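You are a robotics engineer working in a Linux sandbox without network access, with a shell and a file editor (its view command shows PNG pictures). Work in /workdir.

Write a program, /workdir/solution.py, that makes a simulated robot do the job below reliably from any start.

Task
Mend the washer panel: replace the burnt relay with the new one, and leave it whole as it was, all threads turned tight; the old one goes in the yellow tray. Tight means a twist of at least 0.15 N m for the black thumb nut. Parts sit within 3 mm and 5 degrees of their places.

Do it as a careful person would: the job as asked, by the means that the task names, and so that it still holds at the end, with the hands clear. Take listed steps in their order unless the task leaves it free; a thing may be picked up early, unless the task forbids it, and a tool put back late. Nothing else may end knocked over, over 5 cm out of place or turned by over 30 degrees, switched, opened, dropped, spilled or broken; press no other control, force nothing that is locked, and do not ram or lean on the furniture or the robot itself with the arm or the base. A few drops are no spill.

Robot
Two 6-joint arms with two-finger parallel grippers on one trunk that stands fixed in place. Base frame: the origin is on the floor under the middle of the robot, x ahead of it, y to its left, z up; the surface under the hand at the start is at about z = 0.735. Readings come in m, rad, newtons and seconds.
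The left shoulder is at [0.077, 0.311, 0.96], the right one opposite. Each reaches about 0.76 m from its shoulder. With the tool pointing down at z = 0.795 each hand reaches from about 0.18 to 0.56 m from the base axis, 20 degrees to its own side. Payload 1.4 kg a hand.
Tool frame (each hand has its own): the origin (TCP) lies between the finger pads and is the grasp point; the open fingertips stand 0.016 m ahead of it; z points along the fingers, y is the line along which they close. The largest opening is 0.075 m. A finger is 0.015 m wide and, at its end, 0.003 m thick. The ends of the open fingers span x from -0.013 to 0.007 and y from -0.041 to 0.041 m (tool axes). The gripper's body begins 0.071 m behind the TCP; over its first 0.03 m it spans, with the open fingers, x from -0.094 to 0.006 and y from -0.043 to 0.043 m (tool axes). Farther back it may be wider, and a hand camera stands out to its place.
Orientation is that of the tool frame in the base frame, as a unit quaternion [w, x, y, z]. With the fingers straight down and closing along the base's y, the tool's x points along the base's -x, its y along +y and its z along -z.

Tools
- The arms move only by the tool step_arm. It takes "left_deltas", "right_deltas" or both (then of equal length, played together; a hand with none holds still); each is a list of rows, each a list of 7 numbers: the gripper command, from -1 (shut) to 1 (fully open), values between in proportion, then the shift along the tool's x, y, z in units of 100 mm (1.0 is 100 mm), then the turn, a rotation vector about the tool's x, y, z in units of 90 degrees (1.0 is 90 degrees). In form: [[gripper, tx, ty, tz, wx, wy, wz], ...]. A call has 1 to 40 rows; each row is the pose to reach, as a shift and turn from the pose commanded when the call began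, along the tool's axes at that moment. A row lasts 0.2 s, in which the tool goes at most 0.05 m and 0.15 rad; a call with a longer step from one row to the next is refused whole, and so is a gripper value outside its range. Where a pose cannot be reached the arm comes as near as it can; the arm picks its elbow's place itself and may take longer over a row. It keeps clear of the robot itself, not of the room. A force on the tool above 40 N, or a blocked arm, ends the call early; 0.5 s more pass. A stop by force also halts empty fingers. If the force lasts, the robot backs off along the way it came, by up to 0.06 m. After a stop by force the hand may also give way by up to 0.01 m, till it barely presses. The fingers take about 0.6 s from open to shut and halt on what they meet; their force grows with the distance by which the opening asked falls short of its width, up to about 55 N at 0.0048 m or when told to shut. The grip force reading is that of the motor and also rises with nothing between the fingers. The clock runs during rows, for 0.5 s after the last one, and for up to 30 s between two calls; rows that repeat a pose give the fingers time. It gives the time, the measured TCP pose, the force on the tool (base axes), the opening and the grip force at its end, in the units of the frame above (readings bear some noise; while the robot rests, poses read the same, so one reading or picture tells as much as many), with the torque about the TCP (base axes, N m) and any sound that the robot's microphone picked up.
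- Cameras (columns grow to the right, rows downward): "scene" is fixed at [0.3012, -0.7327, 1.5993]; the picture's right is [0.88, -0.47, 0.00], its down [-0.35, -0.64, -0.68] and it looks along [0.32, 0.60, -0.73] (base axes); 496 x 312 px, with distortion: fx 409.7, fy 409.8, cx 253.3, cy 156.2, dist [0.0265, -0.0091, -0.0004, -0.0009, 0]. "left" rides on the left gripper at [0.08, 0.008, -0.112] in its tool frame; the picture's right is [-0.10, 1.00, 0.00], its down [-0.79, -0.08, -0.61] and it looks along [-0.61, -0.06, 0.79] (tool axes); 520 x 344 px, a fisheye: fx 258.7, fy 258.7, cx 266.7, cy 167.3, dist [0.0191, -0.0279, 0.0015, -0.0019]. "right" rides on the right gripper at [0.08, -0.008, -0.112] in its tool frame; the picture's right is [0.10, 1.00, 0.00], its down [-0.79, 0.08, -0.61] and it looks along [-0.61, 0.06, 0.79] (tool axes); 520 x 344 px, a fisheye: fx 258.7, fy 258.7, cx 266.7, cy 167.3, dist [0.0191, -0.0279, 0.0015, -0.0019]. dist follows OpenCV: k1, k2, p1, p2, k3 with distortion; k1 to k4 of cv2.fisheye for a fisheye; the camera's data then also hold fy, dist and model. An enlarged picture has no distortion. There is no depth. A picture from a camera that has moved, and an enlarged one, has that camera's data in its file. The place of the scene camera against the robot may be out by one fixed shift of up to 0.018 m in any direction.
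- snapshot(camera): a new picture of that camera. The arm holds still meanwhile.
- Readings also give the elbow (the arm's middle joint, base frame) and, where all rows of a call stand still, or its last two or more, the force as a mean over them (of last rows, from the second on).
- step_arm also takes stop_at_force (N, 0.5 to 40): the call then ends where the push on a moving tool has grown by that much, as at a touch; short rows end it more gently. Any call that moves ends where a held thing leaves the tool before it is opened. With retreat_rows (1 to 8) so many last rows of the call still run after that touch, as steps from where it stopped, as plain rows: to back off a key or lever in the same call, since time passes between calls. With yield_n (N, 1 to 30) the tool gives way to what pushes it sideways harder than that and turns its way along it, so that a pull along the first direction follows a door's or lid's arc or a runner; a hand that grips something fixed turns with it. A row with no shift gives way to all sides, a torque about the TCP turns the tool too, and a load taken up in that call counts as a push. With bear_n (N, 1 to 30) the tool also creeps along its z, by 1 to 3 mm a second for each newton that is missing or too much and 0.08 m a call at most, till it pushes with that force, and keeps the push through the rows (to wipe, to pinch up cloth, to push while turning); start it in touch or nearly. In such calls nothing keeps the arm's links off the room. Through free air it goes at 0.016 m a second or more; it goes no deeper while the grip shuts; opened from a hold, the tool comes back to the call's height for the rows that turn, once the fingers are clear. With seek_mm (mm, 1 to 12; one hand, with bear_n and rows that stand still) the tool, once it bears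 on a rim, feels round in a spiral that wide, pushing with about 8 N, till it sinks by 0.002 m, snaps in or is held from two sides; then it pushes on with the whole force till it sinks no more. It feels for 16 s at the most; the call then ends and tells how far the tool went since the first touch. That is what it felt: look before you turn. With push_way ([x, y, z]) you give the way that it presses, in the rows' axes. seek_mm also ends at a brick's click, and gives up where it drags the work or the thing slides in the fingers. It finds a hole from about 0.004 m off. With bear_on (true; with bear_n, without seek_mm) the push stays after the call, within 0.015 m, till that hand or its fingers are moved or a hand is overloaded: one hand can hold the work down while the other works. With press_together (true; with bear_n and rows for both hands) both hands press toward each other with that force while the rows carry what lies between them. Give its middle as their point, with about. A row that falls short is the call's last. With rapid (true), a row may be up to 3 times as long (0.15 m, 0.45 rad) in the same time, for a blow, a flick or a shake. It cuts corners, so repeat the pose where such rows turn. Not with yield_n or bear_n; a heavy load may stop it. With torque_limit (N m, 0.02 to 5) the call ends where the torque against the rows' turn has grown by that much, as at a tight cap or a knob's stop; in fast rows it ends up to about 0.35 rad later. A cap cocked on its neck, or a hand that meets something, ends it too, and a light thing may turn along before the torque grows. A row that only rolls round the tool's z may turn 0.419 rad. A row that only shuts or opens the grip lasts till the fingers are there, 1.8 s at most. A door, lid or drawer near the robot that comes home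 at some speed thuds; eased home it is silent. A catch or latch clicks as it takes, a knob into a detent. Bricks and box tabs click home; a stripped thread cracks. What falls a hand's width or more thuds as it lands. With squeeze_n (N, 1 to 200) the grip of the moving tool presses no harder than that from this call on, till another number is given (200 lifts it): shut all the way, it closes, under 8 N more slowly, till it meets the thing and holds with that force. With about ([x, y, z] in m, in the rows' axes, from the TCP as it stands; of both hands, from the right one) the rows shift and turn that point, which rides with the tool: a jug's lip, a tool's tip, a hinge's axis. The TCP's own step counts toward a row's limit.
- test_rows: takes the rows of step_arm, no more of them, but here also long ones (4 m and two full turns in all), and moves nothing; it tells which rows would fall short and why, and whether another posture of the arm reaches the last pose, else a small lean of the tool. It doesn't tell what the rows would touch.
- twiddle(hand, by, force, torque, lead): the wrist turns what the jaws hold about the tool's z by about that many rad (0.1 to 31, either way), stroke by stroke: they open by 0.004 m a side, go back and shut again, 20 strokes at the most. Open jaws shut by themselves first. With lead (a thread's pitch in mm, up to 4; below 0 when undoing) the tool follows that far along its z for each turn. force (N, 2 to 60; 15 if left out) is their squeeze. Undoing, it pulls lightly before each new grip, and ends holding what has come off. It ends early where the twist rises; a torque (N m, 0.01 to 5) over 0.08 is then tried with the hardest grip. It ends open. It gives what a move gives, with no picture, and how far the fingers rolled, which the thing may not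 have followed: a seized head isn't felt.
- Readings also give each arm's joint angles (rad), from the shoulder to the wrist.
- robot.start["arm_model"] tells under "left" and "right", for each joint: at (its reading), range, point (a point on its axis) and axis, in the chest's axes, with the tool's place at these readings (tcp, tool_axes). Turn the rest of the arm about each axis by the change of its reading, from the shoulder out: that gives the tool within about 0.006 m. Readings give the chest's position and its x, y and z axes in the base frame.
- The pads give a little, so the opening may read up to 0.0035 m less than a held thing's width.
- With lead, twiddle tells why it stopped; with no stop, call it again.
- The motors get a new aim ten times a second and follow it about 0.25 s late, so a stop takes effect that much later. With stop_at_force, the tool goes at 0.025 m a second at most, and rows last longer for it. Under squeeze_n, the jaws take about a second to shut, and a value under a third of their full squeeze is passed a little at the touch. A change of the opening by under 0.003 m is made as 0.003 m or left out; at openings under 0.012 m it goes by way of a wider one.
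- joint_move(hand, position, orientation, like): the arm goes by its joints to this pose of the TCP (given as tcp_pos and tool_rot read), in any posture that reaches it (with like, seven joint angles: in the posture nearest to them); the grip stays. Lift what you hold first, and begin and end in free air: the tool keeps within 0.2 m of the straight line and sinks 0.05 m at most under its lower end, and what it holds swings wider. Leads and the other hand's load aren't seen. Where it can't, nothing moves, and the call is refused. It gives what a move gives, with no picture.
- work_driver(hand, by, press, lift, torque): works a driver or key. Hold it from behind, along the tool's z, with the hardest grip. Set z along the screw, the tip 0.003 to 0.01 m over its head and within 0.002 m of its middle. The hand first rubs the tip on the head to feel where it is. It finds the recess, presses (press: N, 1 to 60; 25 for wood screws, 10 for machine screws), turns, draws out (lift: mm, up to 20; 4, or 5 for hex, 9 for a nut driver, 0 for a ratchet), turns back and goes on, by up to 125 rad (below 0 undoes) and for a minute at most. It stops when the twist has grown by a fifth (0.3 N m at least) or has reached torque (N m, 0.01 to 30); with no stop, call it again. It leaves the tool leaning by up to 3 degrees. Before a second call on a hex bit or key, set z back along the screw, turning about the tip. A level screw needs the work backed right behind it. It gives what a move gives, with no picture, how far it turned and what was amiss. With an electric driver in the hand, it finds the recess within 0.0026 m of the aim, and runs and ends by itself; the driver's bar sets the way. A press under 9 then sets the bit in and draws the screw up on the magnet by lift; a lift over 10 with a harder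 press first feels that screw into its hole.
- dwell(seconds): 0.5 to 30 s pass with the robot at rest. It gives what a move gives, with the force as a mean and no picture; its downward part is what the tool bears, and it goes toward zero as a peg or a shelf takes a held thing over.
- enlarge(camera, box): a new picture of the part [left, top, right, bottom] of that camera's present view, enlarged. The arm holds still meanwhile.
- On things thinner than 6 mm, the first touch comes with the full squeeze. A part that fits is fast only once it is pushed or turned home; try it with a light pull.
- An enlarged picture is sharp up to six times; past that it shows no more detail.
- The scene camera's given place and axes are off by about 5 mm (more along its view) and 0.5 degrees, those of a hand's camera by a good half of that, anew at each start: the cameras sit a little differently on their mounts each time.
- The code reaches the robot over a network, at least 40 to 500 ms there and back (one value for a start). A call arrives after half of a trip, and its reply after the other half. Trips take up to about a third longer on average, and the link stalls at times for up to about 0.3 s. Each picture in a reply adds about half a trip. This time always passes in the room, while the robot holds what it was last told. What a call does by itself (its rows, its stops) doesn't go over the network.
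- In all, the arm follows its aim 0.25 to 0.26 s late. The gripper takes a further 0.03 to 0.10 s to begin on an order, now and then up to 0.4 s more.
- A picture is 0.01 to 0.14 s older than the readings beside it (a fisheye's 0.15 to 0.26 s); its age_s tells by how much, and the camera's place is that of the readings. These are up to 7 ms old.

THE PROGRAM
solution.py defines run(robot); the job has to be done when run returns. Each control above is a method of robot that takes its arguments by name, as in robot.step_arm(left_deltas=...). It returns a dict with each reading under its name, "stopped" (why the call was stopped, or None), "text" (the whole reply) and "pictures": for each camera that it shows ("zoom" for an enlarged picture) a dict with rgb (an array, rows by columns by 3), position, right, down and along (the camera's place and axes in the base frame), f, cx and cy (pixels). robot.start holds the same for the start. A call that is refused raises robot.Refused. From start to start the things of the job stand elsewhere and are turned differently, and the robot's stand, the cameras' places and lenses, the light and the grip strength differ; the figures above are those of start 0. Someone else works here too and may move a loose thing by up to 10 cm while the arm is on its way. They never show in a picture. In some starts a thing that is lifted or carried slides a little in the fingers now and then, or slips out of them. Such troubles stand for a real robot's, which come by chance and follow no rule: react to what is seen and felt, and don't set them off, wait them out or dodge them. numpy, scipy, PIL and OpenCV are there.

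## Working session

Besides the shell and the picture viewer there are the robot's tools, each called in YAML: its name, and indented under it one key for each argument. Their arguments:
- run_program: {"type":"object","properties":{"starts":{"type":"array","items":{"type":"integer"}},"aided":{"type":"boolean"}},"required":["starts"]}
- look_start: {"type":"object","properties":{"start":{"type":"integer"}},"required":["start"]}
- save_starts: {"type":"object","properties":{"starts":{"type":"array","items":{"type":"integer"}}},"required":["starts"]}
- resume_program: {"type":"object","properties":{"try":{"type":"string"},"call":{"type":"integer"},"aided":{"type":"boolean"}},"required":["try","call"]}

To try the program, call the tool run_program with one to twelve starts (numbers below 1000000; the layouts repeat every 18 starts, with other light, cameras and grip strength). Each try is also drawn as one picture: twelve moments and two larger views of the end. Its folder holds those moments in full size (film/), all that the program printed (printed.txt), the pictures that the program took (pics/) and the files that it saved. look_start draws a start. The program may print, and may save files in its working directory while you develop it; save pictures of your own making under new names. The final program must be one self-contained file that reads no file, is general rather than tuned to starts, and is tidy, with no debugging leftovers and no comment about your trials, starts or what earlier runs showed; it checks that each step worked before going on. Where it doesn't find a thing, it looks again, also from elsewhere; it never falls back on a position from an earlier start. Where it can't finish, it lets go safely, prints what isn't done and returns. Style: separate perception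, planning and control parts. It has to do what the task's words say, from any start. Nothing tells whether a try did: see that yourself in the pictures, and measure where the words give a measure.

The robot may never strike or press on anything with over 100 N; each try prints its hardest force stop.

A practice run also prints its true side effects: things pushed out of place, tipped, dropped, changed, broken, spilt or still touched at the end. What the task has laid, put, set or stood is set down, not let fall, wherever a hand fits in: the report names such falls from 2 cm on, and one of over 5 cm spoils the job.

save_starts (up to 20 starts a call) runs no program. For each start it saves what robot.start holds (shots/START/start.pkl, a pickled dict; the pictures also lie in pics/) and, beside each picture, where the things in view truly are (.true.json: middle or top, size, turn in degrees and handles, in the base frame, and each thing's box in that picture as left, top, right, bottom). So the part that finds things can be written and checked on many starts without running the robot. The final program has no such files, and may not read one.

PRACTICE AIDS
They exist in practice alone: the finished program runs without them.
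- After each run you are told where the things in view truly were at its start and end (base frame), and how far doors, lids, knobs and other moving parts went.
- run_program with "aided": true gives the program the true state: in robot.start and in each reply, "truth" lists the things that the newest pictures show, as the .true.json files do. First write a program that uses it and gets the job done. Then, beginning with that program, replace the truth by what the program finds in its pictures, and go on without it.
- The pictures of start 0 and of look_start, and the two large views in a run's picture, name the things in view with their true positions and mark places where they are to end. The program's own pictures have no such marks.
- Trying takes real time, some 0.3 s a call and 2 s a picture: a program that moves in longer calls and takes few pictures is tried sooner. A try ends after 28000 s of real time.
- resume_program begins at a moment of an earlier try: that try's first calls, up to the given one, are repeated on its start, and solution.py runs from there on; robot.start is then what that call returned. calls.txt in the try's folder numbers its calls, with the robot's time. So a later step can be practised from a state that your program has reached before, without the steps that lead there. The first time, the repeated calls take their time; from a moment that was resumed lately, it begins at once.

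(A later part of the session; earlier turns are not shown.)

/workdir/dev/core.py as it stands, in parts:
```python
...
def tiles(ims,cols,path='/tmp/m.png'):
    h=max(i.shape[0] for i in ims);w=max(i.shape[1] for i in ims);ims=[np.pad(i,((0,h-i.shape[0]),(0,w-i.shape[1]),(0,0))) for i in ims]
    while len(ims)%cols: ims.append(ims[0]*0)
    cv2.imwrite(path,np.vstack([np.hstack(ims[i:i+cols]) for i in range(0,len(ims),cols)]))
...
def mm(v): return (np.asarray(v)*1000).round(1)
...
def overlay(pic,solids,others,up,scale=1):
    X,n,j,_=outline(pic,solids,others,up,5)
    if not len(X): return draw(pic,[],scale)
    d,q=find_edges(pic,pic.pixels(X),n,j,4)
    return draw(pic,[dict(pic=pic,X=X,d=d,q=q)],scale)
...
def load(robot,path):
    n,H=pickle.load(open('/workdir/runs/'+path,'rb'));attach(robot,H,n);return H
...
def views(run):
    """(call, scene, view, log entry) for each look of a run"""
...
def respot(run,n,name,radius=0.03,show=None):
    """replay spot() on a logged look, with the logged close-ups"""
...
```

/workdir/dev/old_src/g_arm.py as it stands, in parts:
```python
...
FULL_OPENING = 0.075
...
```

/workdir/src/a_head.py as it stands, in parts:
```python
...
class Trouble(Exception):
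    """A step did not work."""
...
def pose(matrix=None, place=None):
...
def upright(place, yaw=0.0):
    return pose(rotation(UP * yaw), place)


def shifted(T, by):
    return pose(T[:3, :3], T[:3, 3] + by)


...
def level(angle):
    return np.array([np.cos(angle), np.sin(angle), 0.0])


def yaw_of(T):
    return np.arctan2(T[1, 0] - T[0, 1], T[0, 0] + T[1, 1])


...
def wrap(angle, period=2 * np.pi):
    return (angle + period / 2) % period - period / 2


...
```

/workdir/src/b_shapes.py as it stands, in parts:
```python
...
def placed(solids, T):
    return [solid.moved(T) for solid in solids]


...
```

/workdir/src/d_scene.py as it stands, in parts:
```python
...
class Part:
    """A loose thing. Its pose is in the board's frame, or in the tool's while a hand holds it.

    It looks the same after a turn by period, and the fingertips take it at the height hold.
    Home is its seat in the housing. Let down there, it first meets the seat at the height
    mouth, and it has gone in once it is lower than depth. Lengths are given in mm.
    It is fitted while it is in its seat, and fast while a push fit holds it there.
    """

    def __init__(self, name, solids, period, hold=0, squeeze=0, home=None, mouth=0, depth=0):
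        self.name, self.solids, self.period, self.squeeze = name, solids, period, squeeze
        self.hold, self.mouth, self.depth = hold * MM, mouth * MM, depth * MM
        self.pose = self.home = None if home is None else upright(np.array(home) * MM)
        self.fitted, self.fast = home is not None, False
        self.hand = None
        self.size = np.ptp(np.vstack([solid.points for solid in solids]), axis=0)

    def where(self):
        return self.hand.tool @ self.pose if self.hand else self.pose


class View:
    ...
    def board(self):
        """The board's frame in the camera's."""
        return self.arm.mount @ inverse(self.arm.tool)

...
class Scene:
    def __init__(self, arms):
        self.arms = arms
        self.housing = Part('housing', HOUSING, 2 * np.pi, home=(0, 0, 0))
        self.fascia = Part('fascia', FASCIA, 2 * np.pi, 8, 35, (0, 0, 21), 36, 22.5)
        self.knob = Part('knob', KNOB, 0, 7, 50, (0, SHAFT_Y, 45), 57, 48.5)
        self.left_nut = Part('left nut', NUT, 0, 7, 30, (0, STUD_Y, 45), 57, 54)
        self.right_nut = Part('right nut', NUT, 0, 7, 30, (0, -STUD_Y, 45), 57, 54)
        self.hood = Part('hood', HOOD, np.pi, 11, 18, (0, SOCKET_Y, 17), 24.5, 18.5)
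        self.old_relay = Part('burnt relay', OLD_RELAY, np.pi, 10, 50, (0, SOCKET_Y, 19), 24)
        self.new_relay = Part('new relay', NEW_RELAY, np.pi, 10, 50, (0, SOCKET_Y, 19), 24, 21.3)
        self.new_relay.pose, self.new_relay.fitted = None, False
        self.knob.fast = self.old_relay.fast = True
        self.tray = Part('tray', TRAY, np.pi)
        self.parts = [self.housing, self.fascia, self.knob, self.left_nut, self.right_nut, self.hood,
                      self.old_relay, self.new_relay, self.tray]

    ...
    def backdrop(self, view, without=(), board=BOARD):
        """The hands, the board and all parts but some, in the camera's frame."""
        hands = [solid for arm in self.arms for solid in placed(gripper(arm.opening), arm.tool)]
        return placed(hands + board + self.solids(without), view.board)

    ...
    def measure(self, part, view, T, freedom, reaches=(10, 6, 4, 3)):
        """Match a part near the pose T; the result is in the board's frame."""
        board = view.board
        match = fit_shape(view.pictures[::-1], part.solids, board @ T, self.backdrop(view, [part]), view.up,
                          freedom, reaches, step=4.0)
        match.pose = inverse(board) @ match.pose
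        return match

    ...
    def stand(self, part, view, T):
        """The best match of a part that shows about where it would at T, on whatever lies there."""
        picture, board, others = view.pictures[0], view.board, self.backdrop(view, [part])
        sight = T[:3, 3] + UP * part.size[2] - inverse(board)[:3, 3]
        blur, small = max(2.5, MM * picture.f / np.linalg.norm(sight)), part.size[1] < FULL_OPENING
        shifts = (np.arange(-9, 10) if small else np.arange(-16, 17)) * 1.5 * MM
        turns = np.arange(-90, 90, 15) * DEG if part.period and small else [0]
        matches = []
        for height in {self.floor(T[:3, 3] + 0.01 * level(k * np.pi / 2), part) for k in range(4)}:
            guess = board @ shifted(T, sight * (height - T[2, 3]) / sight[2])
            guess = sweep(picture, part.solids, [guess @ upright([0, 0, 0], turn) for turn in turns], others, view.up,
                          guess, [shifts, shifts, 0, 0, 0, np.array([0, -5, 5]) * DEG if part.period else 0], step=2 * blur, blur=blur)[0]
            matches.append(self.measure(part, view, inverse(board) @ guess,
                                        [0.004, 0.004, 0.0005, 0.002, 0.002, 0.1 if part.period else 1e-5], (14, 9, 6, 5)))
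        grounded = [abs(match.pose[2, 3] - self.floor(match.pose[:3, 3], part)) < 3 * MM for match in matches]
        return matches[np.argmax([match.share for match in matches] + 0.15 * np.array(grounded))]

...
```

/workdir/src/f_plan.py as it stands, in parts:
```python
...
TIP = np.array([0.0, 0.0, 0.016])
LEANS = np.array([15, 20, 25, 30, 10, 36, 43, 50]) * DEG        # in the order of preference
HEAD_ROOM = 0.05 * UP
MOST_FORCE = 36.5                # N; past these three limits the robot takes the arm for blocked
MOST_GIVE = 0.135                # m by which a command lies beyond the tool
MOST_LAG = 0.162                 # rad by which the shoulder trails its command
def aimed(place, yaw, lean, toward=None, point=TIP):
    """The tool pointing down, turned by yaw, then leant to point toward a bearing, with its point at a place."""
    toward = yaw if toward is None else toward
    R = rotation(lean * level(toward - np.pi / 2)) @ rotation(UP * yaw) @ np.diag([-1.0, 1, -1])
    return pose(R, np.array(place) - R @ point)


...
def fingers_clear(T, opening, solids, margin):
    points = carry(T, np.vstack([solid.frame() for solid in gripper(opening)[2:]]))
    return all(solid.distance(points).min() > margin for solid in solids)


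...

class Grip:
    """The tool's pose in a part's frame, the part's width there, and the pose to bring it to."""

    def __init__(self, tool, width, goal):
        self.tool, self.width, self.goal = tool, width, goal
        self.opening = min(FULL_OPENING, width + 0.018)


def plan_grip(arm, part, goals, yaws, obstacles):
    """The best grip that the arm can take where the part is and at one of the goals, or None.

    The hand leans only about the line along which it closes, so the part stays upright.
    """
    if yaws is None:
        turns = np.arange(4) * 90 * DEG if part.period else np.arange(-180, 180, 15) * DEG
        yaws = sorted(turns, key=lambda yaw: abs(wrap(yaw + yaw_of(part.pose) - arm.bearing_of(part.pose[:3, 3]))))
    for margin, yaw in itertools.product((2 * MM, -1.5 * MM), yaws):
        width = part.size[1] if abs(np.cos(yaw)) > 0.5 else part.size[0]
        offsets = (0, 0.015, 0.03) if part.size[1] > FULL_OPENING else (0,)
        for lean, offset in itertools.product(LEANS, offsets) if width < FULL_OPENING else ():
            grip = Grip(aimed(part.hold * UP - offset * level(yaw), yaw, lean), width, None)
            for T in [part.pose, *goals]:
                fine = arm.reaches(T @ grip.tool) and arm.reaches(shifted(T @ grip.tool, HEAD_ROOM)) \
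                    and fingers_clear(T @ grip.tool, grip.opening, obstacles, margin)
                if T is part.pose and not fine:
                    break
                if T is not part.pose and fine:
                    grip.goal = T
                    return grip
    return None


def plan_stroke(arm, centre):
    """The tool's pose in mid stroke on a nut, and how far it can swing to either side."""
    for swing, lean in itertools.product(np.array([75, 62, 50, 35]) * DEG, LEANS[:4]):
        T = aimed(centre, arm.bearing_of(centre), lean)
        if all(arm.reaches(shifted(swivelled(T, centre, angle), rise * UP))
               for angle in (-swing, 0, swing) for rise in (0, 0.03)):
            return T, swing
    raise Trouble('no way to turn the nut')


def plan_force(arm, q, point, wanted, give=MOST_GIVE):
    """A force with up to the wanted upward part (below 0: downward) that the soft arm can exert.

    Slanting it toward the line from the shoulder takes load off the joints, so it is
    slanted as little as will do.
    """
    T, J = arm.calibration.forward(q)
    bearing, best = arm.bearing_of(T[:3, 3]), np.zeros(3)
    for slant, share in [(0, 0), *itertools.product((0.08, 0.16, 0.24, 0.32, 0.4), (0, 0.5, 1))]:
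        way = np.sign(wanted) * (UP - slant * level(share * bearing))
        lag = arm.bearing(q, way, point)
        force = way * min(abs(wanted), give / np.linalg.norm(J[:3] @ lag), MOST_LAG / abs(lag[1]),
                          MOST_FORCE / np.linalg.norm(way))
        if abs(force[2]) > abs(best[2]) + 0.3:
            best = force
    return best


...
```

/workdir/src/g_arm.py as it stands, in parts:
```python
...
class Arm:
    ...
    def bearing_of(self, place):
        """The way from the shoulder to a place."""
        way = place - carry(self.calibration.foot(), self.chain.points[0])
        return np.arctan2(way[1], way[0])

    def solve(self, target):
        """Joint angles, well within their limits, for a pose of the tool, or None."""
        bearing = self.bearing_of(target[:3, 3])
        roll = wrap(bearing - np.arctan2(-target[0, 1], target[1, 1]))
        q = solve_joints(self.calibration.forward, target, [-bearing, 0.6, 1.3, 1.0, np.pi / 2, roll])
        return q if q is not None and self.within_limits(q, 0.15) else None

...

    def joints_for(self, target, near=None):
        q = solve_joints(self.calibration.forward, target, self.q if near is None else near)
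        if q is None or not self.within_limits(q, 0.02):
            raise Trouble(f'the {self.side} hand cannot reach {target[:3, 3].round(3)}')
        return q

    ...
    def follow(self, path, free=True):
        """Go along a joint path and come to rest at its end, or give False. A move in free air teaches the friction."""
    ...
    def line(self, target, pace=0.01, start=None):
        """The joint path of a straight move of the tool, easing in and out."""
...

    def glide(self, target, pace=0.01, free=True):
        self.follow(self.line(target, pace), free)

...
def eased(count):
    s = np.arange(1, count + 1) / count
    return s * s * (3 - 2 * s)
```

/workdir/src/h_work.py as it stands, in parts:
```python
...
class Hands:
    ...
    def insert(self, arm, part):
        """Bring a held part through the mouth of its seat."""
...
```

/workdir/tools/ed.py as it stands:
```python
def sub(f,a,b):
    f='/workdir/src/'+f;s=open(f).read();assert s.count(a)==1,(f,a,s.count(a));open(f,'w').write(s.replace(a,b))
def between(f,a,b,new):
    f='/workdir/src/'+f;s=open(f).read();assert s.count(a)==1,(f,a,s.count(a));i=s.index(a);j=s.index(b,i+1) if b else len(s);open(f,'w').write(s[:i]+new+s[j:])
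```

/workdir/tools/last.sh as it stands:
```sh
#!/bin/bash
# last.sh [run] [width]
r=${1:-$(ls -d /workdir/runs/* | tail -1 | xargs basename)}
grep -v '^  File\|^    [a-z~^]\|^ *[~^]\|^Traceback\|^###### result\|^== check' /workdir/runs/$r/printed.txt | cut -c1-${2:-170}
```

View /tmp/m.png

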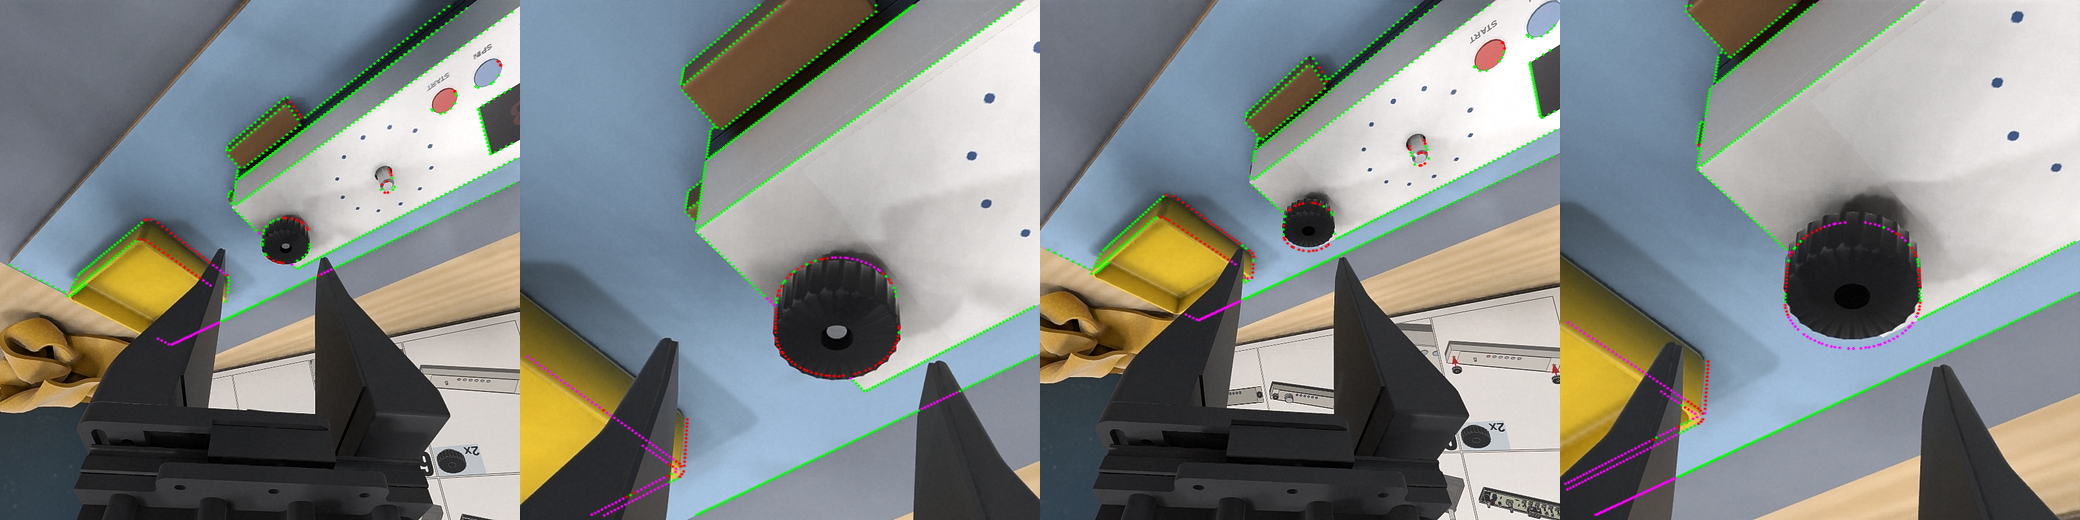

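```bash
cd /workdir; python3 - <<'P'
import sys;sys.path.insert(0,'/workdir/dev')
from core import *
L=pickle.load(open('runs/037_start19/log.pkl','rb'))
for e in L:
    if e['n'] in (62,63,64,67,92,93):
        print(e['n'],{k:v for k,v in e['r'].items() if not k.startswith(('left','chest','truth','pictures'))})
        print(np.array(e['kw']['right_deltas'])[-5:,1:]*[100,100,100,90,90,90])
P
```

```text
62 {'stopped': None, 'time_s': 123.5, 'right_tcp_pos': [0.5349, -0.0054, 0.8215], 'right_tool_rot': [0.28, 0.38, 0.879, -0.058], 'right_ft_force': [4.7, 5.7, 6.1], 'right_torque': [-0.14, 0.23, -0.03], 'right_opening': 0.042, 'right_finger_force': 0.3, 'right_joint angles': [0.644, 1.18, 0.0, 0.646, 1.115, 2.119, 1.403], 'right_elbow': [0.2712, -0.1408, 1.06], "right joints allow a turn about the tool's z of": [0.524, -0.175]}
[[ 13.8046   4.3747  39.6756   0.5167 -15.0508   0.6691]
 [ 13.8777   4.4713  40.2876   0.5147 -15.3486   0.6884]
 [ 13.8777   4.4713  40.2876   0.5147 -15.3486   0.6884]
 [ 13.8777   4.4713  40.2876   0.5147 -15.3486   0.6884]
 [  8.3576   8.2915  29.5995  -0.4235 -15.1191   0.9738]]
63 {'stopped': None, 'time_s': 125.0, 'right_tcp_pos': [0.5345, -0.0054, 0.8219], 'right_tool_rot': [0.28, 0.381, 0.879, -0.058], 'right_ft_force': [1.3, 1.1, 4.0], 'right_torque': [-0.15, 0.21, 0.0], 'right_opening': 0.042, 'right_finger_force': 0.5, 'right_joint angles': [0.644, 1.176, 0.0, 0.651, 1.114, 2.119, 1.405], 'right_elbow': [0.271, -0.1421, 1.0608], "right joints allow a turn about the tool's z of": [0.524, -0.175]}
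[[ 3.1764 -1.0653  2.4098  0.3473  0.2314 -0.3451]
 [ 9.275  -5.6591 12.0536  1.3617  0.865  -0.1695]
 [ 9.275  -5.6591 12.0536  1.3617  0.865  -0.1695]
 [ 9.275  -5.6591 12.0536  1.3617  0.865  -0.1695]
 [-1.4017  2.2092 -4.9011 -0.4069 -0.2478 -0.47  ]]
64 {'stopped': None, 'time_s': 126.6, 'right_tcp_pos': [0.5346, -0.0057, 0.8224], 'right_tool_rot': [0.281, 0.382, 0.879, -0.056], 'right_ft_force': [8.9, 8.8, 5.3], 'right_torque': [-0.16, 0.24, 0.04], 'right_opening': 0.042, 'right_finger_force': 0.1, 'right_joint angles': [0.644, 1.171, 0.0, 0.661, 1.107, 2.119, 1.407], 'right_elbow': [0.2699, -0.1421, 1.063], "right joints allow a turn about the tool's z of": [0.524, -0.175]}
[[ 4.6259 -3.7268  7.8332  0.8192  0.5537  0.2691]
 [10.812  -8.488  18.1375  1.8718  1.2297  0.4833]
 [10.812  -8.488  18.1375  1.8718  1.2297  0.4833]
 [10.812  -8.488  18.1375  1.8718  1.2297  0.4833]
 [-0.0124 -0.3431  0.0194  0.0366  0.0432  0.1162]]
67 {'stopped': None, 'time_s': 136.5, 'right_tcp_pos': [0.5649, 0.0094, 0.8393], 'right_tool_rot': [0.316, 0.392, 0.864, 0.003], 'right_ft_force': [-5.2, -6.7, 3.1], 'right_torque': [-0.02, 0.11, 0.13], 'right_opening': 0.0416, 'right_finger_force': 0.1, 'right_joint angles': [0.634, 1.164, 0.0, 0.642, 0.979, 2.119, 1.386], 'right_elbow': [0.2711, -0.145, 1.0641], "right joints allow a turn about the tool's z of": [0.524, -0.175]}
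[[  5.0074  -9.033    4.6513 -24.8461   1.9035 -45.0912]
 [  7.1036  -6.4279   4.3658 -14.7383   1.2215 -27.5907]
 [  8.3928  -4.0859   5.0574  -6.454    0.6446 -13.2602]
 [  9.      -2.6089   5.9741  -0.8543   0.2552  -3.5666]
 [  9.1681  -2.1412   6.3915   1.2056   0.1137   0.001 ]]
92 {'stopped': None, 'time_s': 244.9, 'right_tcp_pos': [0.5226, -0.0233, 0.8225], 'right_tool_rot': [0.226, 0.388, 0.891, -0.066], 'right_ft_force': [2.1, 2.9, 8.3], 'right_torque': [0.05, 0.09, 0.04], 'right_opening': 0.0416, 'right_finger_force': 0.0, 'right_joint angles': [0.602, 1.143, 0.0, 0.691, 1.169, 2.026, 1.393], 'right_elbow': [0.2739, -0.1519, 1.0689], "right joints allow a turn about the tool's z of": [0.524, -0.349]}
[[22.6766 -5.9291 42.9193  1.7385 -4.5782 -0.4513]
 [23.7333 -5.7208 44.9679  1.701  -4.914  -0.4144]
 [23.7333 -5.7208 44.9679  1.701  -4.914  -0.4144]
 [23.7333 -5.7208 44.9679  1.701  -4.914  -0.4144]
 [17.4722 -1.4246 34.5684  0.7137 -4.7438 -0.2187]]
93 {'stopped': None, 'time_s': 246.4, 'right_tcp_pos': [0.5227, -0.0215, 0.8233], 'right_tool_rot': [0.225, 0.388, 0.891, -0.065], 'right_ft_force': [4.2, 2.9, 5.7], 'right_torque': [0.07, 0.0, 0.1], 'right_opening': 0.042, 'right_finger_force': 0.1, 'right_joint angles': [0.606, 1.152, 0.0, 0.672, 1.182, 2.026, 1.395], 'right_elbow': [0.275, -0.1509, 1.0679], "right joints allow a turn about the tool's z of": [0.524, -0.349]}
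[[ 1.5355 -0.6589 -4.348   0.3515  0.3361 -0.2437]
 [ 7.7736  5.8292  2.2252 -0.7008  0.625   0.4895]
 [ 7.7736  5.8292  2.2252 -0.7008  0.625   0.4895]
 [ 7.7736  5.8292  2.2252 -0.7008  0.625   0.4895]
 [-3.1118 -5.6384 -9.3389  1.1413  0.1283 -0.7979]]
```

View /workdir/runs/037_start19/film/06_163s.png

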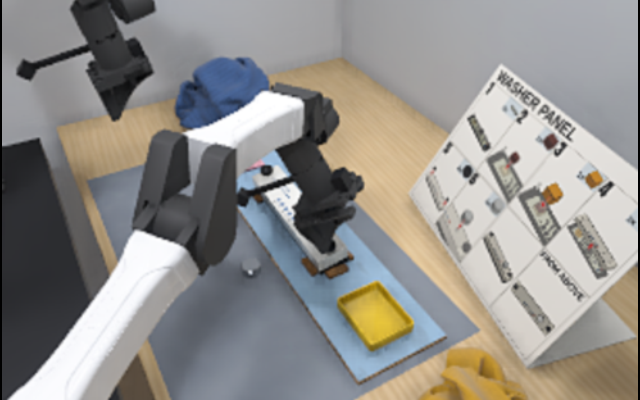

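```bash
cd /workdir; cat > /tmp/s.py <<'P'
import sys;sys.path.insert(0,'/workdir/dev')
from core import *
for run in sys.argv[1:]:
    L=pickle.load(open(f'runs/{run}/log.pkl','rb'))
    prev=None;grp=[]
    for e in L:
        if e['kind']!='step_arm': continue
        s=[x for x in e['kw'] if x.endswith('deltas')][0].split('_')[0];r=e['r']
        tcp=np.array(r[s+'_tcp_pos']);q=np.array(r[s+'_joint angles'])[JOINTS]
        if e['kw'].get('rapid'):
            if not grp: ref=prev
            grp.append(mm(tcp-ref[0]))
        else:
            if grp:
                g=np.array(grp);print(run[4:],e['n'],s[0],'elbow',ref[1][2].round(2),'q5',ref[1][4].round(2),'n',len(g),'flat',np.linalg.norm(g[:,:2],axis=1).round().astype(int).tolist(),'z',g[:,2].min(),g[:,2].max())
            grp=[]
        prev=tcp,q
P
python3 /tmp/s.py 037_start{18,20,21,22,23,24,26,28,29,31,32} | cut -c1-170
```

```text
start18 83 r elbow 1.02 q5 1.8 n 17 flat [1, 1, 1, 0, 2, 0, 1, 1, 0, 0, 1, 1, 1, 2, 1, 2, 1] z -1.3 0.6
start18 123 l elbow 1.0 q5 1.32 n 17 flat [2, 2, 1, 0, 1, 1, 1, 1, 0, 1, 1, 1, 0, 2, 1, 1, 1] z -0.2 2.9
start20 81 r elbow 1.53 q5 1.81 n 17 flat [0, 1, 0, 1, 0, 1, 1, 1, 1, 1, 1, 1, 0, 0, 0, 1, 1] z -0.8 0.6
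start20 122 l elbow 0.99 q5 1.31 n 17 flat [3, 2, 1, 2, 1, 2, 2, 1, 2, 1, 1, 1, 1, 1, 2, 1, 2] z -0.3 1.5
start21 87 r elbow 0.94 q5 1.83 n 17 flat [1, 1, 1, 1, 1, 0, 0, 1, 0, 0, 0, 1, 0, 0, 0, 1, 0] z 0.3 2.6
start21 126 l elbow 0.95 q5 1.26 n 17 flat [2, 1, 2, 1, 2, 0, 0, 1, 1, 1, 1, 1, 1, 1, 1, 0, 0] z -1.3 0.3
start21 383 l elbow 0.96 q5 1.79 n 16 flat [1, 0, 1, 1, 0, 1, 1, 0, 0, 1, 1, 1, 1, 0, 1, 0] z -1.0 0.9
start21 440 r elbow 0.93 q5 1.32 n 16 flat [1, 0, 1, 1, 0, 1, 0, 1, 1, 1, 0, 0, 1, 0, 0, 0] z -0.2 1.3
start22 85 r elbow 1.03 q5 1.79 n 17 flat [2, 3, 1, 1, 3, 1, 1, 2, 2, 2, 1, 1, 2, 2, 2, 2, 1] z -0.8 1.7
start22 133 l elbow 1.52 q5 1.34 n 17 flat [2, 1, 1, 1, 0, 1, 0, 1, 2, 0, 1, 1, 1, 1, 0, 1, 1] z 0.1 3.5
start22 371 l elbow 1.52 q5 1.84 n 16 flat [1, 1, 0, 2, 1, 1, 3, 3, 1, 1, 1, 3, 2, 3, 0, 2] z -2.1 0.9
start22 433 r elbow 1.05 q5 1.29 n 16 flat [2, 1, 1, 1, 1, 0, 1, 2, 2, 1, 1, 1, 1, 0, 1, 0] z -1.3 1.2
start23 85 r elbow 0.9 q5 1.84 n 17 flat [0, 0, 0, 1, 1, 0, 0, 1, 1, 1, 1, 1, 2, 1, 0, 1, 1] z -0.8 0.7
start23 135 l elbow 0.81 q5 1.08 n 21 flat [5, 3, 2, 1, 1, 0, 0, 1, 2, 1, 3, 0, 0, 1, 1, 1, 0, 0, 1, 2, 4] z -4.1 2.7
start24 78 r elbow 1.44 q5 1.82 n 17 flat [2, 1, 1, 1, 1, 1, 1, 0, 1, 2, 1, 0, 2, 1, 1, 1, 1] z -1.0 0.8
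start24 119 l elbow 1.06 q5 1.32 n 17 flat [1, 1, 1, 1, 1, 1, 1, 2, 0, 2, 1, 1, 2, 1, 2, 1, 2] z -0.1 2.5
start24 383 l elbow 1.07 q5 1.83 n 16 flat [1, 1, 1, 2, 2, 2, 2, 1, 2, 1, 1, 0, 1, 1, 0, 1] z 0.0 2.7
start24 444 r elbow 1.44 q5 1.31 n 16 flat [1, 0, 0, 0, 1, 1, 1, 1, 0, 0, 1, 0, 1, 1, 1, 1] z -1.2 0.1
start26 75 r elbow 1.22 q5 1.82 n 17 flat [1, 0, 0, 1, 1, 1, 1, 1, 1, 1, 1, 0, 1, 1, 1, 0, 1] z -1.0 0.3
start26 114 l elbow 1.43 q5 1.31 n 17 flat [1, 1, 0, 1, 2, 1, 2, 1, 1, 1, 1, 0, 1, 2, 2, 1, 1] z -2.1 -1.0
start26 364 l elbow 1.43 q5 1.82 n 16 flat [2, 0, 1, 1, 1, 1, 1, 2, 1, 1, 1, 1, 2, 1, 1, 1] z -2.1 -1.1
start26 430 r elbow 1.24 q5 1.31 n 16 flat [1, 1, 2, 1, 1, 2, 0, 1, 1, 1, 1, 1, 1, 0, 1, 1] z -1.1 -0.3
start28 83 r elbow 0.76 q5 2.0 n 21 flat [2, 2, 2, 0, 0, 1, 2, 1, 1, 1, 0, 1, 1, 1, 1, 1, 1, 3, 2, 1, 1] z -1.9 -0.1
start28 125 l elbow 1.12 q5 1.31 n 17 flat [2, 1, 1, 2, 1, 1, 1, 0, 1, 2, 1, 1, 1, 1, 1, 1, 1] z -1.9 -0.7
start28 455 l elbow 1.11 q5 1.82 n 16 flat [1, 0, 1, 1, 2, 1, 1, 2, 1, 2, 0, 2, 1, 1, 1, 1] z -2.5 -1.0
start28 521 r elbow 0.65 q5 1.28 n 19 flat [4, 2, 1, 1, 2, 1, 3, 3, 2, 1, 2, 1, 2, 1, 1, 2, 1, 2, 1] z 0.8 2.2
start29 87 r elbow 0.94 q5 1.77 n 17 flat [1, 1, 1, 0, 1, 2, 1, 1, 1, 1, 1, 1, 1, 0, 1, 1, 0] z -1.1 1.1
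start29 130 l elbow 0.78 q5 1.3 n 17 flat [1, 2, 1, 1, 1, 2, 1, 0, 1, 1, 0, 1, 1, 1, 0, 0, 0] z -2.0 -0.8
start31 77 r elbow 1.0 q5 1.81 n 17 flat [1, 1, 1, 2, 0, 0, 1, 1, 1, 1, 1, 1, 1, 0, 1, 2, 1] z -1.3 0.7
start31 119 l elbow 1.03 q5 1.25 n 17 flat [2, 2, 1, 1, 1, 1, 1, 1, 1, 1, 1, 1, 1, 1, 1, 1, 0] z 0.2 1.8
start31 397 l elbow 1.03 q5 1.77 n 16 flat [1, 1, 0, 1, 1, 2, 1, 2, 1, 1, 2, 1, 1, 2, 1, 1] z -2.4 -0.6
start31 468 r elbow 1.0 q5 1.3 n 16 flat [1, 1, 1, 2, 0, 1, 0, 2, 2, 1, 0, 0, 1, 2, 2, 2] z -2.6 -0.7
start32 81 r elbow 1.3 q5 1.81 n 17 flat [1, 1, 2, 1, 1, 2, 0, 1, 1, 2, 0, 2, 1, 0, 0, 1, 1] z -1.9 0.3
start32 122 l elbow 1.4 q5 1.32 n 17 flat [1, 0, 3, 1, 1, 1, 1, 1, 0, 1, 2, 1, 1, 1, 1, 2, 1] z -1.9 2.0
```

```bash
cd /workdir; bash tools/last.sh 037_start18 150 | grep -n "" | sed -n '/###### 10/,$p' | head -50
```

```text
130:###### 10 put the fascia back
131:  [364] look r n=47 s=0.96 LOST 
132:     spot fascia True (array([-206.2,   14.6,    0.6]), 0) true ([-206.0, -5.0, 0.0], 0.0, 0)
133:  [367] look r n=67 s=0.97 LOST 
134:     spot fascia True (array([-207. ,   28.8,    0.2]), 0) true ([-206.0, -5.0, 0.0], 0.0, 0)
135:  [370] look r n=67 s=1.00 LOST 
136:     spot fascia False  true ([-206.0, -5.0, 0.0], 0.0, 0)
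137:  [373] look r n=150 s=0.95 [ 0.  -0.6  1.4 -0.3 -7.4 -2.7] 
138:     spot fascia True (array([-205. ,   -2.9,   -0.1]), 0) true ([-206.0, -5.0, 0.0], 0.0, 0)
139:  [376] look r n=66 s=0.96 LOST 
140:     spot fascia True (array([-208.4,   13.3,    0.3]), 0) true ([-206.0, -5.0, 0.0], 0.0, 0)
141:  [379] look r n=63 s=0.98 LOST 
142:     spot fascia True (array([-206.3,   28.2,    0.7]), 0) true ([-206.0, -5.0, 0.0], 0.0, 0)
143:  [382] look r n=70 s=0.99 LOST 
144:     spot fascia False  true ([-206.0, -5.0, 0.0], 0.0, 0)
145:  [385] look r n=145 s=0.95 [ 0.1 -0.7  0.7 -0.5 -5.5 -3.7] 
146:     spot fascia True (array([-205.2,   -3. ,   -0. ]), 0) true ([-206.0, -5.0, 0.0], 0.0, 0)
147:!!! [385] Trouble: the fascia could not be approached in ['fit', 'bring', 'take', 'reach_for']
148:  [391] look r n=64 s=0.97 LOST 
149:     spot fascia True (array([-208.5,   13. ,    0.2]), 0) true ([-206.0, -5.0, 0.0], 0.0, 0)
150:  [394] look r n=54 s=1.00 LOST 
151:     spot fascia True (array([-206.7,   28. ,    0.7]), 0) true ([-206.0, -5.0, 0.0], 0.0, 0)
152:  [397] look r n=67 s=1.00 LOST 
153:     spot fascia False  true ([-206.0, -5.0, 0.0], 0.0, 0)
154:  [400] look r n=143 s=0.94 [ 0.2 -0.7  0.5 -0.2 -4.3 -4.4] 
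155:     spot fascia True (array([-205.3,   -3.1,   -0. ]), 0) true ([-206.0, -5.0, 0.0], 0.0, 0)
156:  [403] look r n=72 s=0.95 LOST 
157:     spot fascia True (array([-208.5,   12.5,    0.2]), 0) true ([-206.0, -5.0, 0.0], 0.0, 0)
158:  [406] look r n=54 s=1.00 LOST 
159:     spot fascia True (array([-206.2,   27.3,    0.8]), 0) true ([-206.0, -5.0, 0.0], 0.0, 0)
160:  [409] look r n=60 s=1.00 LOST 
161:     spot fascia False  true ([-206.0, -5.0, 0.0], 0.0, 0)
162:  [412] look r n=140 s=0.95 [-0.2 -0.1  0.3  1.4 -1.8 -1.1] 
163:     spot fascia True (array([-205.1,   -3.2,   -0.1]), 0) true ([-206.0, -5.0, 0.0], 0.0, 0)
164:!!! [412] Trouble: the fascia could not be approached in ['fit', 'bring', 'take', 'reach_for']
165:  [418] look r n=72 s=0.94 LOST 
166:     spot fascia True (array([-208.5,   12.6,    0.4]), 0) true ([-206.0, -5.0, 0.0], 0.0, 0)
167:  [421] look r n=47 s=0.98 LOST 
168:     spot fascia True (array([-206.7,   27.9,    0.8]), 0) true ([-206.0, -5.0, 0.0], 0.0, 0)
169:  [424] look r n=75 s=1.00 LOST 
170:     spot fascia False  true ([-206.0, -5.0, 0.0], 0.0, 0)
171:  [427] look r n=142 s=0.96 [-0.  -0.3  0.3  0.1 -2.7 -1.9] 
172:     spot fascia True (array([-205.1,   -3.2,   -0.1]), 0) true ([-206.0, -5.0, 0.0], 0.0, 0)
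173:  [430] look r n=67 s=0.97 LOST 
174:     spot fascia True (array([-208.5,   12.7,    0.5]), 0) true ([-206.0, -5.0, 0.0], 0.0, 0)
175:  [433] look r n=66 s=1.00 LOST 
176:     spot fascia True (array([-206.8,   27.6,    0.9]), 0) true ([-206.0, -5.0, 0.0], 0.0, 0)
177:  [436] look r n=65 s=0.98 LOST 
178:     spot fascia True (array([-206.4,   42.4,    0.7]), 0) true ([-206.0, -5.0, 0.0], 0.0, 0)
179:!!! [436] Trouble: the fascia could not be approached in ['fit', 'bring', 'take', 'reach_for']
```

```bash
cd /workdir; python3 - <<'P'
import sys;sys.path.insert(0,'/workdir/dev')
from core import *
V=views('037_start18')
ims=[]
sc,v,e=V[364];f=sc.fascia;print(mm(f.pose[:3,3]))
for dy in (-30,-15,0,15,30):
    m=sc.measure(f,v,shifted(f.pose,[0,dy*MM,0]),[0.004, 0.004, 0.0005, 0.002, 0.002, 0.1],(14,9,6,5))
    print(dy,mm(m.pose[:3,3]),m.count,m.share)
    if dy in(0,15): ims.append(overlay(v.pictures[0],placed(f.solids,v.board@m.pose),sc.backdrop(v,[f]),v.up))
ims+=respot(V,364,'fascia')[1:3]
tiles(ims,4)
P
```

```text
[-206.1    1.4    0. ]
-30 [-206.1  -30.7    0.6] 221 0.6842105263157895
-15 [-206.1  -15.7    0.6] 245 0.7877813504823151
0 [-206.1   -1.     0.7] 302 1.0
15 [-206.2   14.6    0.6] 234 0.7905405405405406
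30 [-206.2   29.8    0.5] 199 0.6982456140350877
364 fascia cand [-206.4   36.2    0. ] 0 wide -> [-206.2   14.6    0.6] 0 233 0.79 True [1.14 1.07 1.11]
364 fascia cand [-206.4  144.2    0. ] 0 wide -> [-206.4  143.8    0.2] 0 81 0.41 True [1.14 1.07 1.11]
364 fascia cand [-206.4  119.9    0. ] 0 wide -> [-206.3   93.6    0.3] 0 112 0.41 True [1.14 1.07 1.11]
```

View /tmp/m.png

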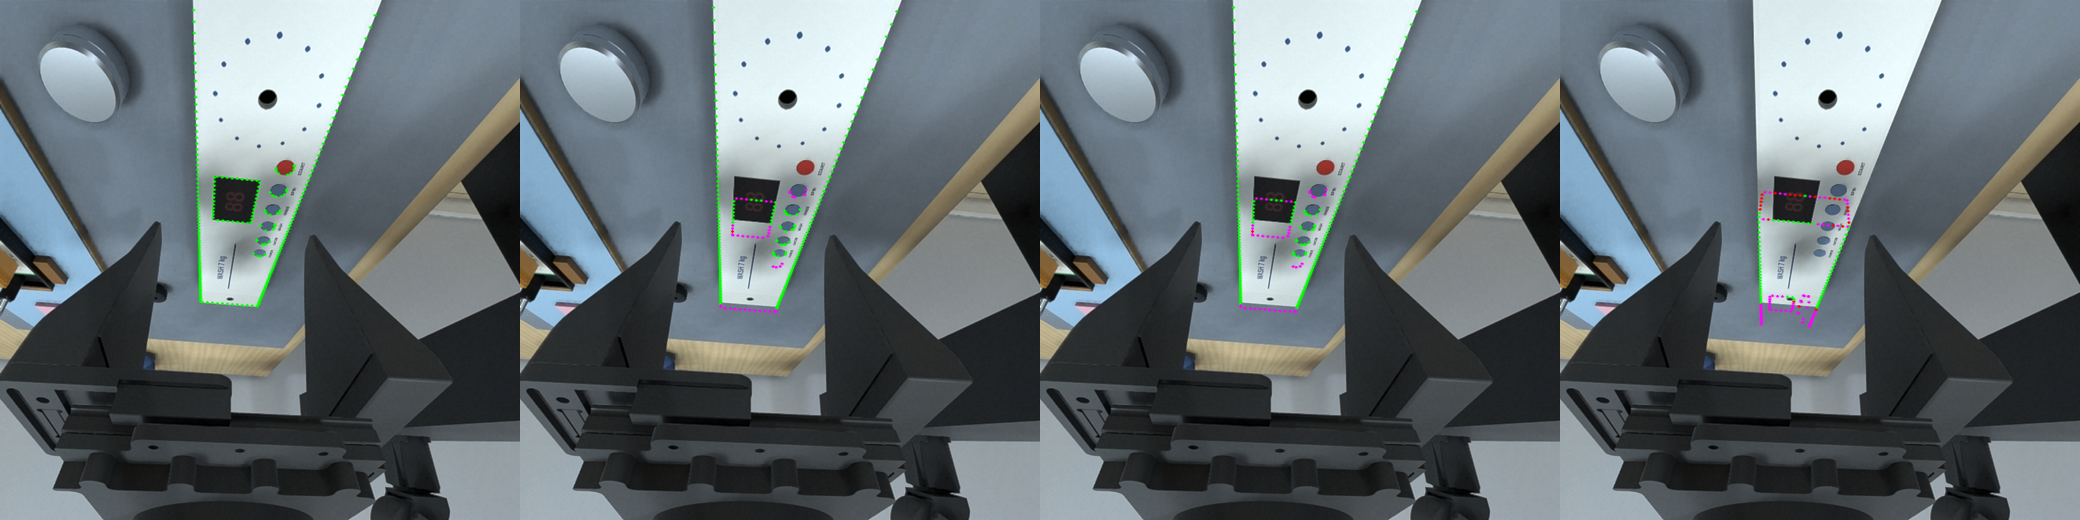

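```bash
cd /workdir; cp -r src /tmp/src_037; cat tools/ed.py; python3 - <<'P'
import sys;sys.path.insert(0,'/workdir/tools')
from ed import *
# --- scene
f='src/d_scene.py'
sub(f,"""        shifts = (np.arange(-9, 10) if small else np.arange(-16, 17)) * 1.5 * MM
""","""        across, along = (np.arange(-count, count + 1) * 1.5 * MM for count in ((9, 9) if small else (16, 45)))
""")
sub(f,"""                          guess, [shifts, shifts, 0, 0, 0, np.array([0, -5, 5]) * DEG if part.period else 0], step=2 * blur, blur=blur)[0]
""","""                          guess, [across, along, 0, 0, 0, np.array([0, -5, 5]) * DEG if part.period else 0],
                          step=2 * blur, blur=blur)[0]
""")
sub(f,"""    Home is its seat in the housing. Let down there, it first meets the seat at the height
    mouth, and it has gone in once it is lower than depth. Lengths are given in mm.
""","""    Home is its seat in the housing. Let down there from the height clear, it first meets the
    seat at the height mouth, and it has gone in once it is lower than depth. Lengths are given in mm.
""")
sub(f,"""    def __init__(self, name, solids, period, hold=0, squeeze=0, home=None, mouth=0, depth=0):
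        self.name, self.solids, self.period, self.squeeze = name, solids, period, squeeze
        self.hold, self.mouth, self.depth = hold * MM, mouth * MM, depth * MM
""","""    def __init__(self, name, solids, period, hold=0, squeeze=0, home=None, clear=0, mouth=0, depth=0):
        self.name, self.solids, self.period, self.squeeze = name, solids, period, squeeze
        self.hold, self.clear, self.mouth, self.depth = hold * MM, clear * MM, mouth * MM, depth * MM
""")
sub(f,"(0, 0, 21), 36, 22.5)","(0, 0, 21), 66, 36, 22.5)")
sub(f,"(0, SHAFT_Y, 45), 57, 48.5)","(0, SHAFT_Y, 45), 69, 57, 48.5)")
sub(f,"(0, STUD_Y, 45), 57, 54)","(0, STUD_Y, 45), 69, 57, 54)")
sub(f,"(0, -STUD_Y, 45), 57, 54)","(0, -STUD_Y, 45), 69, 57, 54)")
sub(f,"(0, SOCKET_Y, 17), 24.5, 18.5)","(0, SOCKET_Y, 17), 45, 24.5, 18.5)")
sub(f,"(0, SOCKET_Y, 19), 24)","(0, SOCKET_Y, 19), 36, 24)")
sub(f,"(0, SOCKET_Y, 19), 24, 21.3)","(0, SOCKET_Y, 19), 36, 24, 21.3)")
# --- plan
f='src/f_plan.py'
sub(f,"""HEAD_ROOM = 0.05 * UP
""","""HEAD_ROOM = 0.05 * UP
EASY_BEND = 0.85                 # rad; with a straighter elbow the hand is hard to place
""")
between(f,"def plan_grip(","def plan_force(",'''def plan_grip(arm, part, goals, yaws, obstacles):
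    """The best grip that the arm can take where the part is and at one of the goals, or None.

    The hand leans only about the line along which it closes, so the part stays upright.
    """
    def bend(T, grip, margin):
        tool = T @ grip.tool
        least = arm.bend(tool) and min(arm.bend(tool), arm.bend(shifted(tool, HEAD_ROOM)))
        return least if least and fingers_clear(tool, grip.opening, obstacles, margin) else 0.0

    if yaws is None:
        turns = np.arange(4) * 90 * DEG if part.period else np.arange(-180, 180, 15) * DEG
        yaws = sorted(turns, key=lambda yaw: abs(wrap(yaw + yaw_of(part.pose) - arm.bearing_of(part.pose[:3, 3]))))
    offsets = (0, 0.015, 0.03) if part.size[1] > FULL_OPENING else (0,)
    for margin, yaw in itertools.product((2 * MM, -1.5 * MM), yaws):
        width, best, mark = part.size[1] if abs(np.cos(yaw)) > 0.5 else part.size[0], None, -1.0
        for lean, offset in itertools.product(LEANS, offsets) if width < FULL_OPENING else ():
            grip, cost = Grip(aimed(part.hold * UP - offset * level(yaw), yaw, lean), width), 0.7 * abs(lean - LEANS[0]) + 7 * offset
            here = EASY_BEND - cost > mark and bend(part.pose, grip, margin)
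            there = here and next(filter(None, (bend(T, grip, margin) for T in goals)), 0.0)
            if there and min(here, there, EASY_BEND) - cost > mark:
                best, mark = grip, min(here, there, EASY_BEND) - cost
        if best is not None:
            return best
    return None


def plan_stroke(arm, centre):
    """The tool's pose in mid stroke on a nut, about the nut's centre, and how far it can swing to either side."""
    best, mark = None, -1.0
    for swing, lean in itertools.product(np.array([75, 62, 50, 35]) * DEG, LEANS[:4]):
        T = aimed(np.zeros(3), arm.bearing_of(centre), lean)
        bend = min(arm.bend(upright(centre + rise * UP, angle) @ T) for angle in (-swing, 0, swing) for rise in (0, 0.03))
        worth = min(bend, EASY_BEND) - 0.5 * lean + 0.35 * swing
        if bend and worth > mark:
            best, mark = (T, swing), worth
    if best is None:
        raise Trouble('no way to turn the nut')
    return best


''')
between(f,"class Grip:","def plan_grip(",'''class Grip:
    """The tool's pose in a part's frame, the part's width there, and the opening that goes round it."""

    def __init__(self, tool, width):
        self.tool, self.width = tool, width
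        self.opening = min(FULL_OPENING, width + 0.018)


''')
# --- arm
f='src/g_arm.py'
sub(f,"""    def joints_for(self""","""    def bend(self, target):
        \"\"\"How far the elbow is bent with the tool at a pose; 0 if that is out of reach.\"\"\"
        q = self.solve(target)
        return 0.0 if q is None else q[2]

    def joints_for(self""")
sub(f,"""    def glide(self, target""","""    def lift(self, height, pace=0.01):
        \"\"\"The path straight up, or that of the shoulder alone where the arm would be overstretched.\"\"\"
        try:
            return self.line(shifted(self.tool, UP * height), pace)
        except Trouble:
            return [self.q + np.eye(6)[1] * height / self.swing(TIP)[2] * s for s in eased(6)]

    def rise(self, height, pace=0.01):
        self.follow(self.lift(height, pace), free=False)

    def glide(self, target""")
P
grep -n "rise(" src/*.py; grep -n "\.goal" src/*.py
```

```text
def sub(f,a,b):
    f='/workdir/src/'+f;s=open(f).read();assert s.count(a)==1,(f,a,s.count(a));open(f,'w').write(s.replace(a,b))
def between(f,a,b,new):
    f='/workdir/src/'+f;s=open(f).read();assert s.count(a)==1,(f,a,s.count(a));i=s.index(a);j=s.index(b,i+1) if b else len(s);open(f,'w').write(s[:i]+new+s[j:])
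src/h_work.py:56:    def rise(self, arm, height):
src/h_work.py:132:            self.rise(arm, 0.03)
src/h_work.py:171:        self.rise(arm, part.size[2] - part.hold + 0.018)
src/h_work.py:205:                    self.rise(arm, 0.03)
src/h_work.py:231:        self.rise(helper, 0.02)
src/i_job.py:83:            hands.rise(arm, 0.025)
src/i_job.py:162:            hands.rise(arm, 0.025)
src/f_plan.py:51:        self.tool, self.width, self.goal = tool, width, goal
src/f_plan.py:74:                    grip.goal = TTraceback (most recent call last):
  File "<stdin>", line 5, in <module>
  File "/workdir/tools/ed.py", line 2, in sub
    f='/workdir/src/'+f;s=open(f).read();assert s.count(a)==1,(f,a,s.count(a));open(f,'w').write(s.replace(a,b))
                          ~~~~^^^
FileNotFoundError: [Errno 2] No such file or directory: '/workdir/src/src/d_scene.py'
```

```bash
cd /workdir; sed -i "s#f='/workdir/src/'+f;#f='/workdir/src/'+f.split('/')[-1];#" tools/ed.py; ls -t /tmp/bash_jobs.*/ | head -3; d=$(ls -td /tmp/bash_jobs.*/* | sed -n 2p); ls $d
```

```text
01122bd2f4c6
__pycache__
dev
pics
runs
shots
solution.py
src
start0
tools
```

```bash
cd /workdir; for r in runs/037_start{21,22,24,26,28,31}; do awk '/^######/{s=$0} /LOST/{print FILENAME,s,$0}' $r/printed.txt; done | cut -c6-120; grep -h "refit" runs/037_start{21,22,24,26,28,31}/printed.txt | awk '{for(i=1;i<=NF;i++) if($i ~ /^s=/) print $2,$3,$i}' | sed 's/n=[0-9]*//' | sort | awk '{k=$1 $2; if($2 ~ /^s=/) k=$1; a[k]=a[k]" "substr($NF,3)} END{for(k in a) print k,a[k]}'
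```

```text
037_start21/printed.txt ###### 10 put the fascia back   [300] look r n=45 s=0.83 LOST 
037_start21/printed.txt ###### 10 put the fascia back   [305] look r n=0 s=0.00 LOST 
037_start22/printed.txt ###### 7 put the burnt relay in the tray   [217] look r n=14 s=1.00 LOST 
037_start22/printed.txt ###### 7 put the burnt relay in the tray   [225] look r n=35 s=1.00 LOST 
037_start22/printed.txt ###### 8 plug the new relay in   [230] look l n=92 s=1.00 LOST 
037_start22/printed.txt ###### 10 put the fascia back   [295] look l n=52 s=0.96 LOST 
037_start22/printed.txt ###### 10 put the fascia back   [300] look l n=0 s=0.00 LOST 
037_start22/printed.txt ###### 12 do the right nut up   [387] look r n=41 s=0.98 LOST 
037_start24/printed.txt ###### 8 plug the new relay in   [234] look l n=70 s=1.00 LOST 
037_start24/printed.txt ###### 10 put the fascia back   [305] look r n=20 s=0.44 LOST 
037_start24/printed.txt ###### 10 put the fascia back   [310] look r n=2 s=1.00 LOST 
037_start26/printed.txt ###### 7 put the burnt relay in the tray   [197] look r n=21 s=1.00 LOST 
037_start26/printed.txt ###### 7 put the burnt relay in the tray   [205] look r n=23 s=0.85 LOST 
037_start26/printed.txt ###### 10 put the fascia back   [279] look l n=43 s=0.96 LOST 
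037_start26/printed.txt ###### 10 put the fascia back   [284] look l n=0 s=0.00 LOST 
037_start26/printed.txt ###### 12 do the right nut up   [382] look r n=57 s=1.00 LOST 
037_start28/printed.txt ###### 7 put the burnt relay in the tray   [208] look r n=21 s=0.78 LOST 
037_start28/printed.txt ###### 7 put the burnt relay in the tray   [216] look r n=19 s=0.79 LOST 
037_start28/printed.txt ###### 10 put the fascia back   [363] look l n=51 s=0.96 LOST 
037_start28/printed.txt ###### 10 put the fascia back   [369] look l n=0 s=0.00 LOST 
037_start28/printed.txt ###### 12 do the right nut up   [469] look r n=63 s=1.00 LOST 
037_start31/printed.txt ###### 10 put the fascia back   [327] look r n=49 s=0.98 LOST 
037_start31/printed.txt ###### 10 put the fascia back   [332] look r n=0 s=0.00 LOST 
037_start31/printed.txt ###### 12 do the right nut up   [420] look r n=95 s=0.94 LOST 
rightnut  0.85 0.87 0.89 0.91 0.92 0.92 0.92 0.93 0.94 0.95 0.96 0.98 0.98 0.98 0.99 0.99 0.99 1.00
leftnut  0.88 0.90 0.92 0.94 0.95 0.95 0.96 0.97 0.98 0.98 0.98 0.99 0.99 0.99 1.00 1.00 1.00 1.00
newrelay  0.17 0.21 0.29 0.44 0.55 0.58 0.59 0.70 0.76 0.79 0.79 0.80 0.80 0.82 0.85 0.86 0.89 0.90 0.90 0.91
fascia  0.77 0.80 0.83 0.84 0.84 0.84 0.85 0.87 0.87 0.90 0.92 0.92 0.93 0.94 0.95 0.95 0.96 0.96 0.96 0.96 0.96 0.97 0.97 0.98
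knob  0.88 0.89 0.89 0.90 0.91 0.91 0.91 0.92 0.92 0.92 0.92 0.93 0.93 0.94 0.95 0.95 0.96 0.97
hood  0.95 0.96 0.96 0.97 0.97 0.98 0.98 0.99 0.99 0.99 0.99 0.99 0.99 0.99 0.99 0.99 0.99 0.99 1.00 1.00 1.00 1.00 1.00 1.00
```

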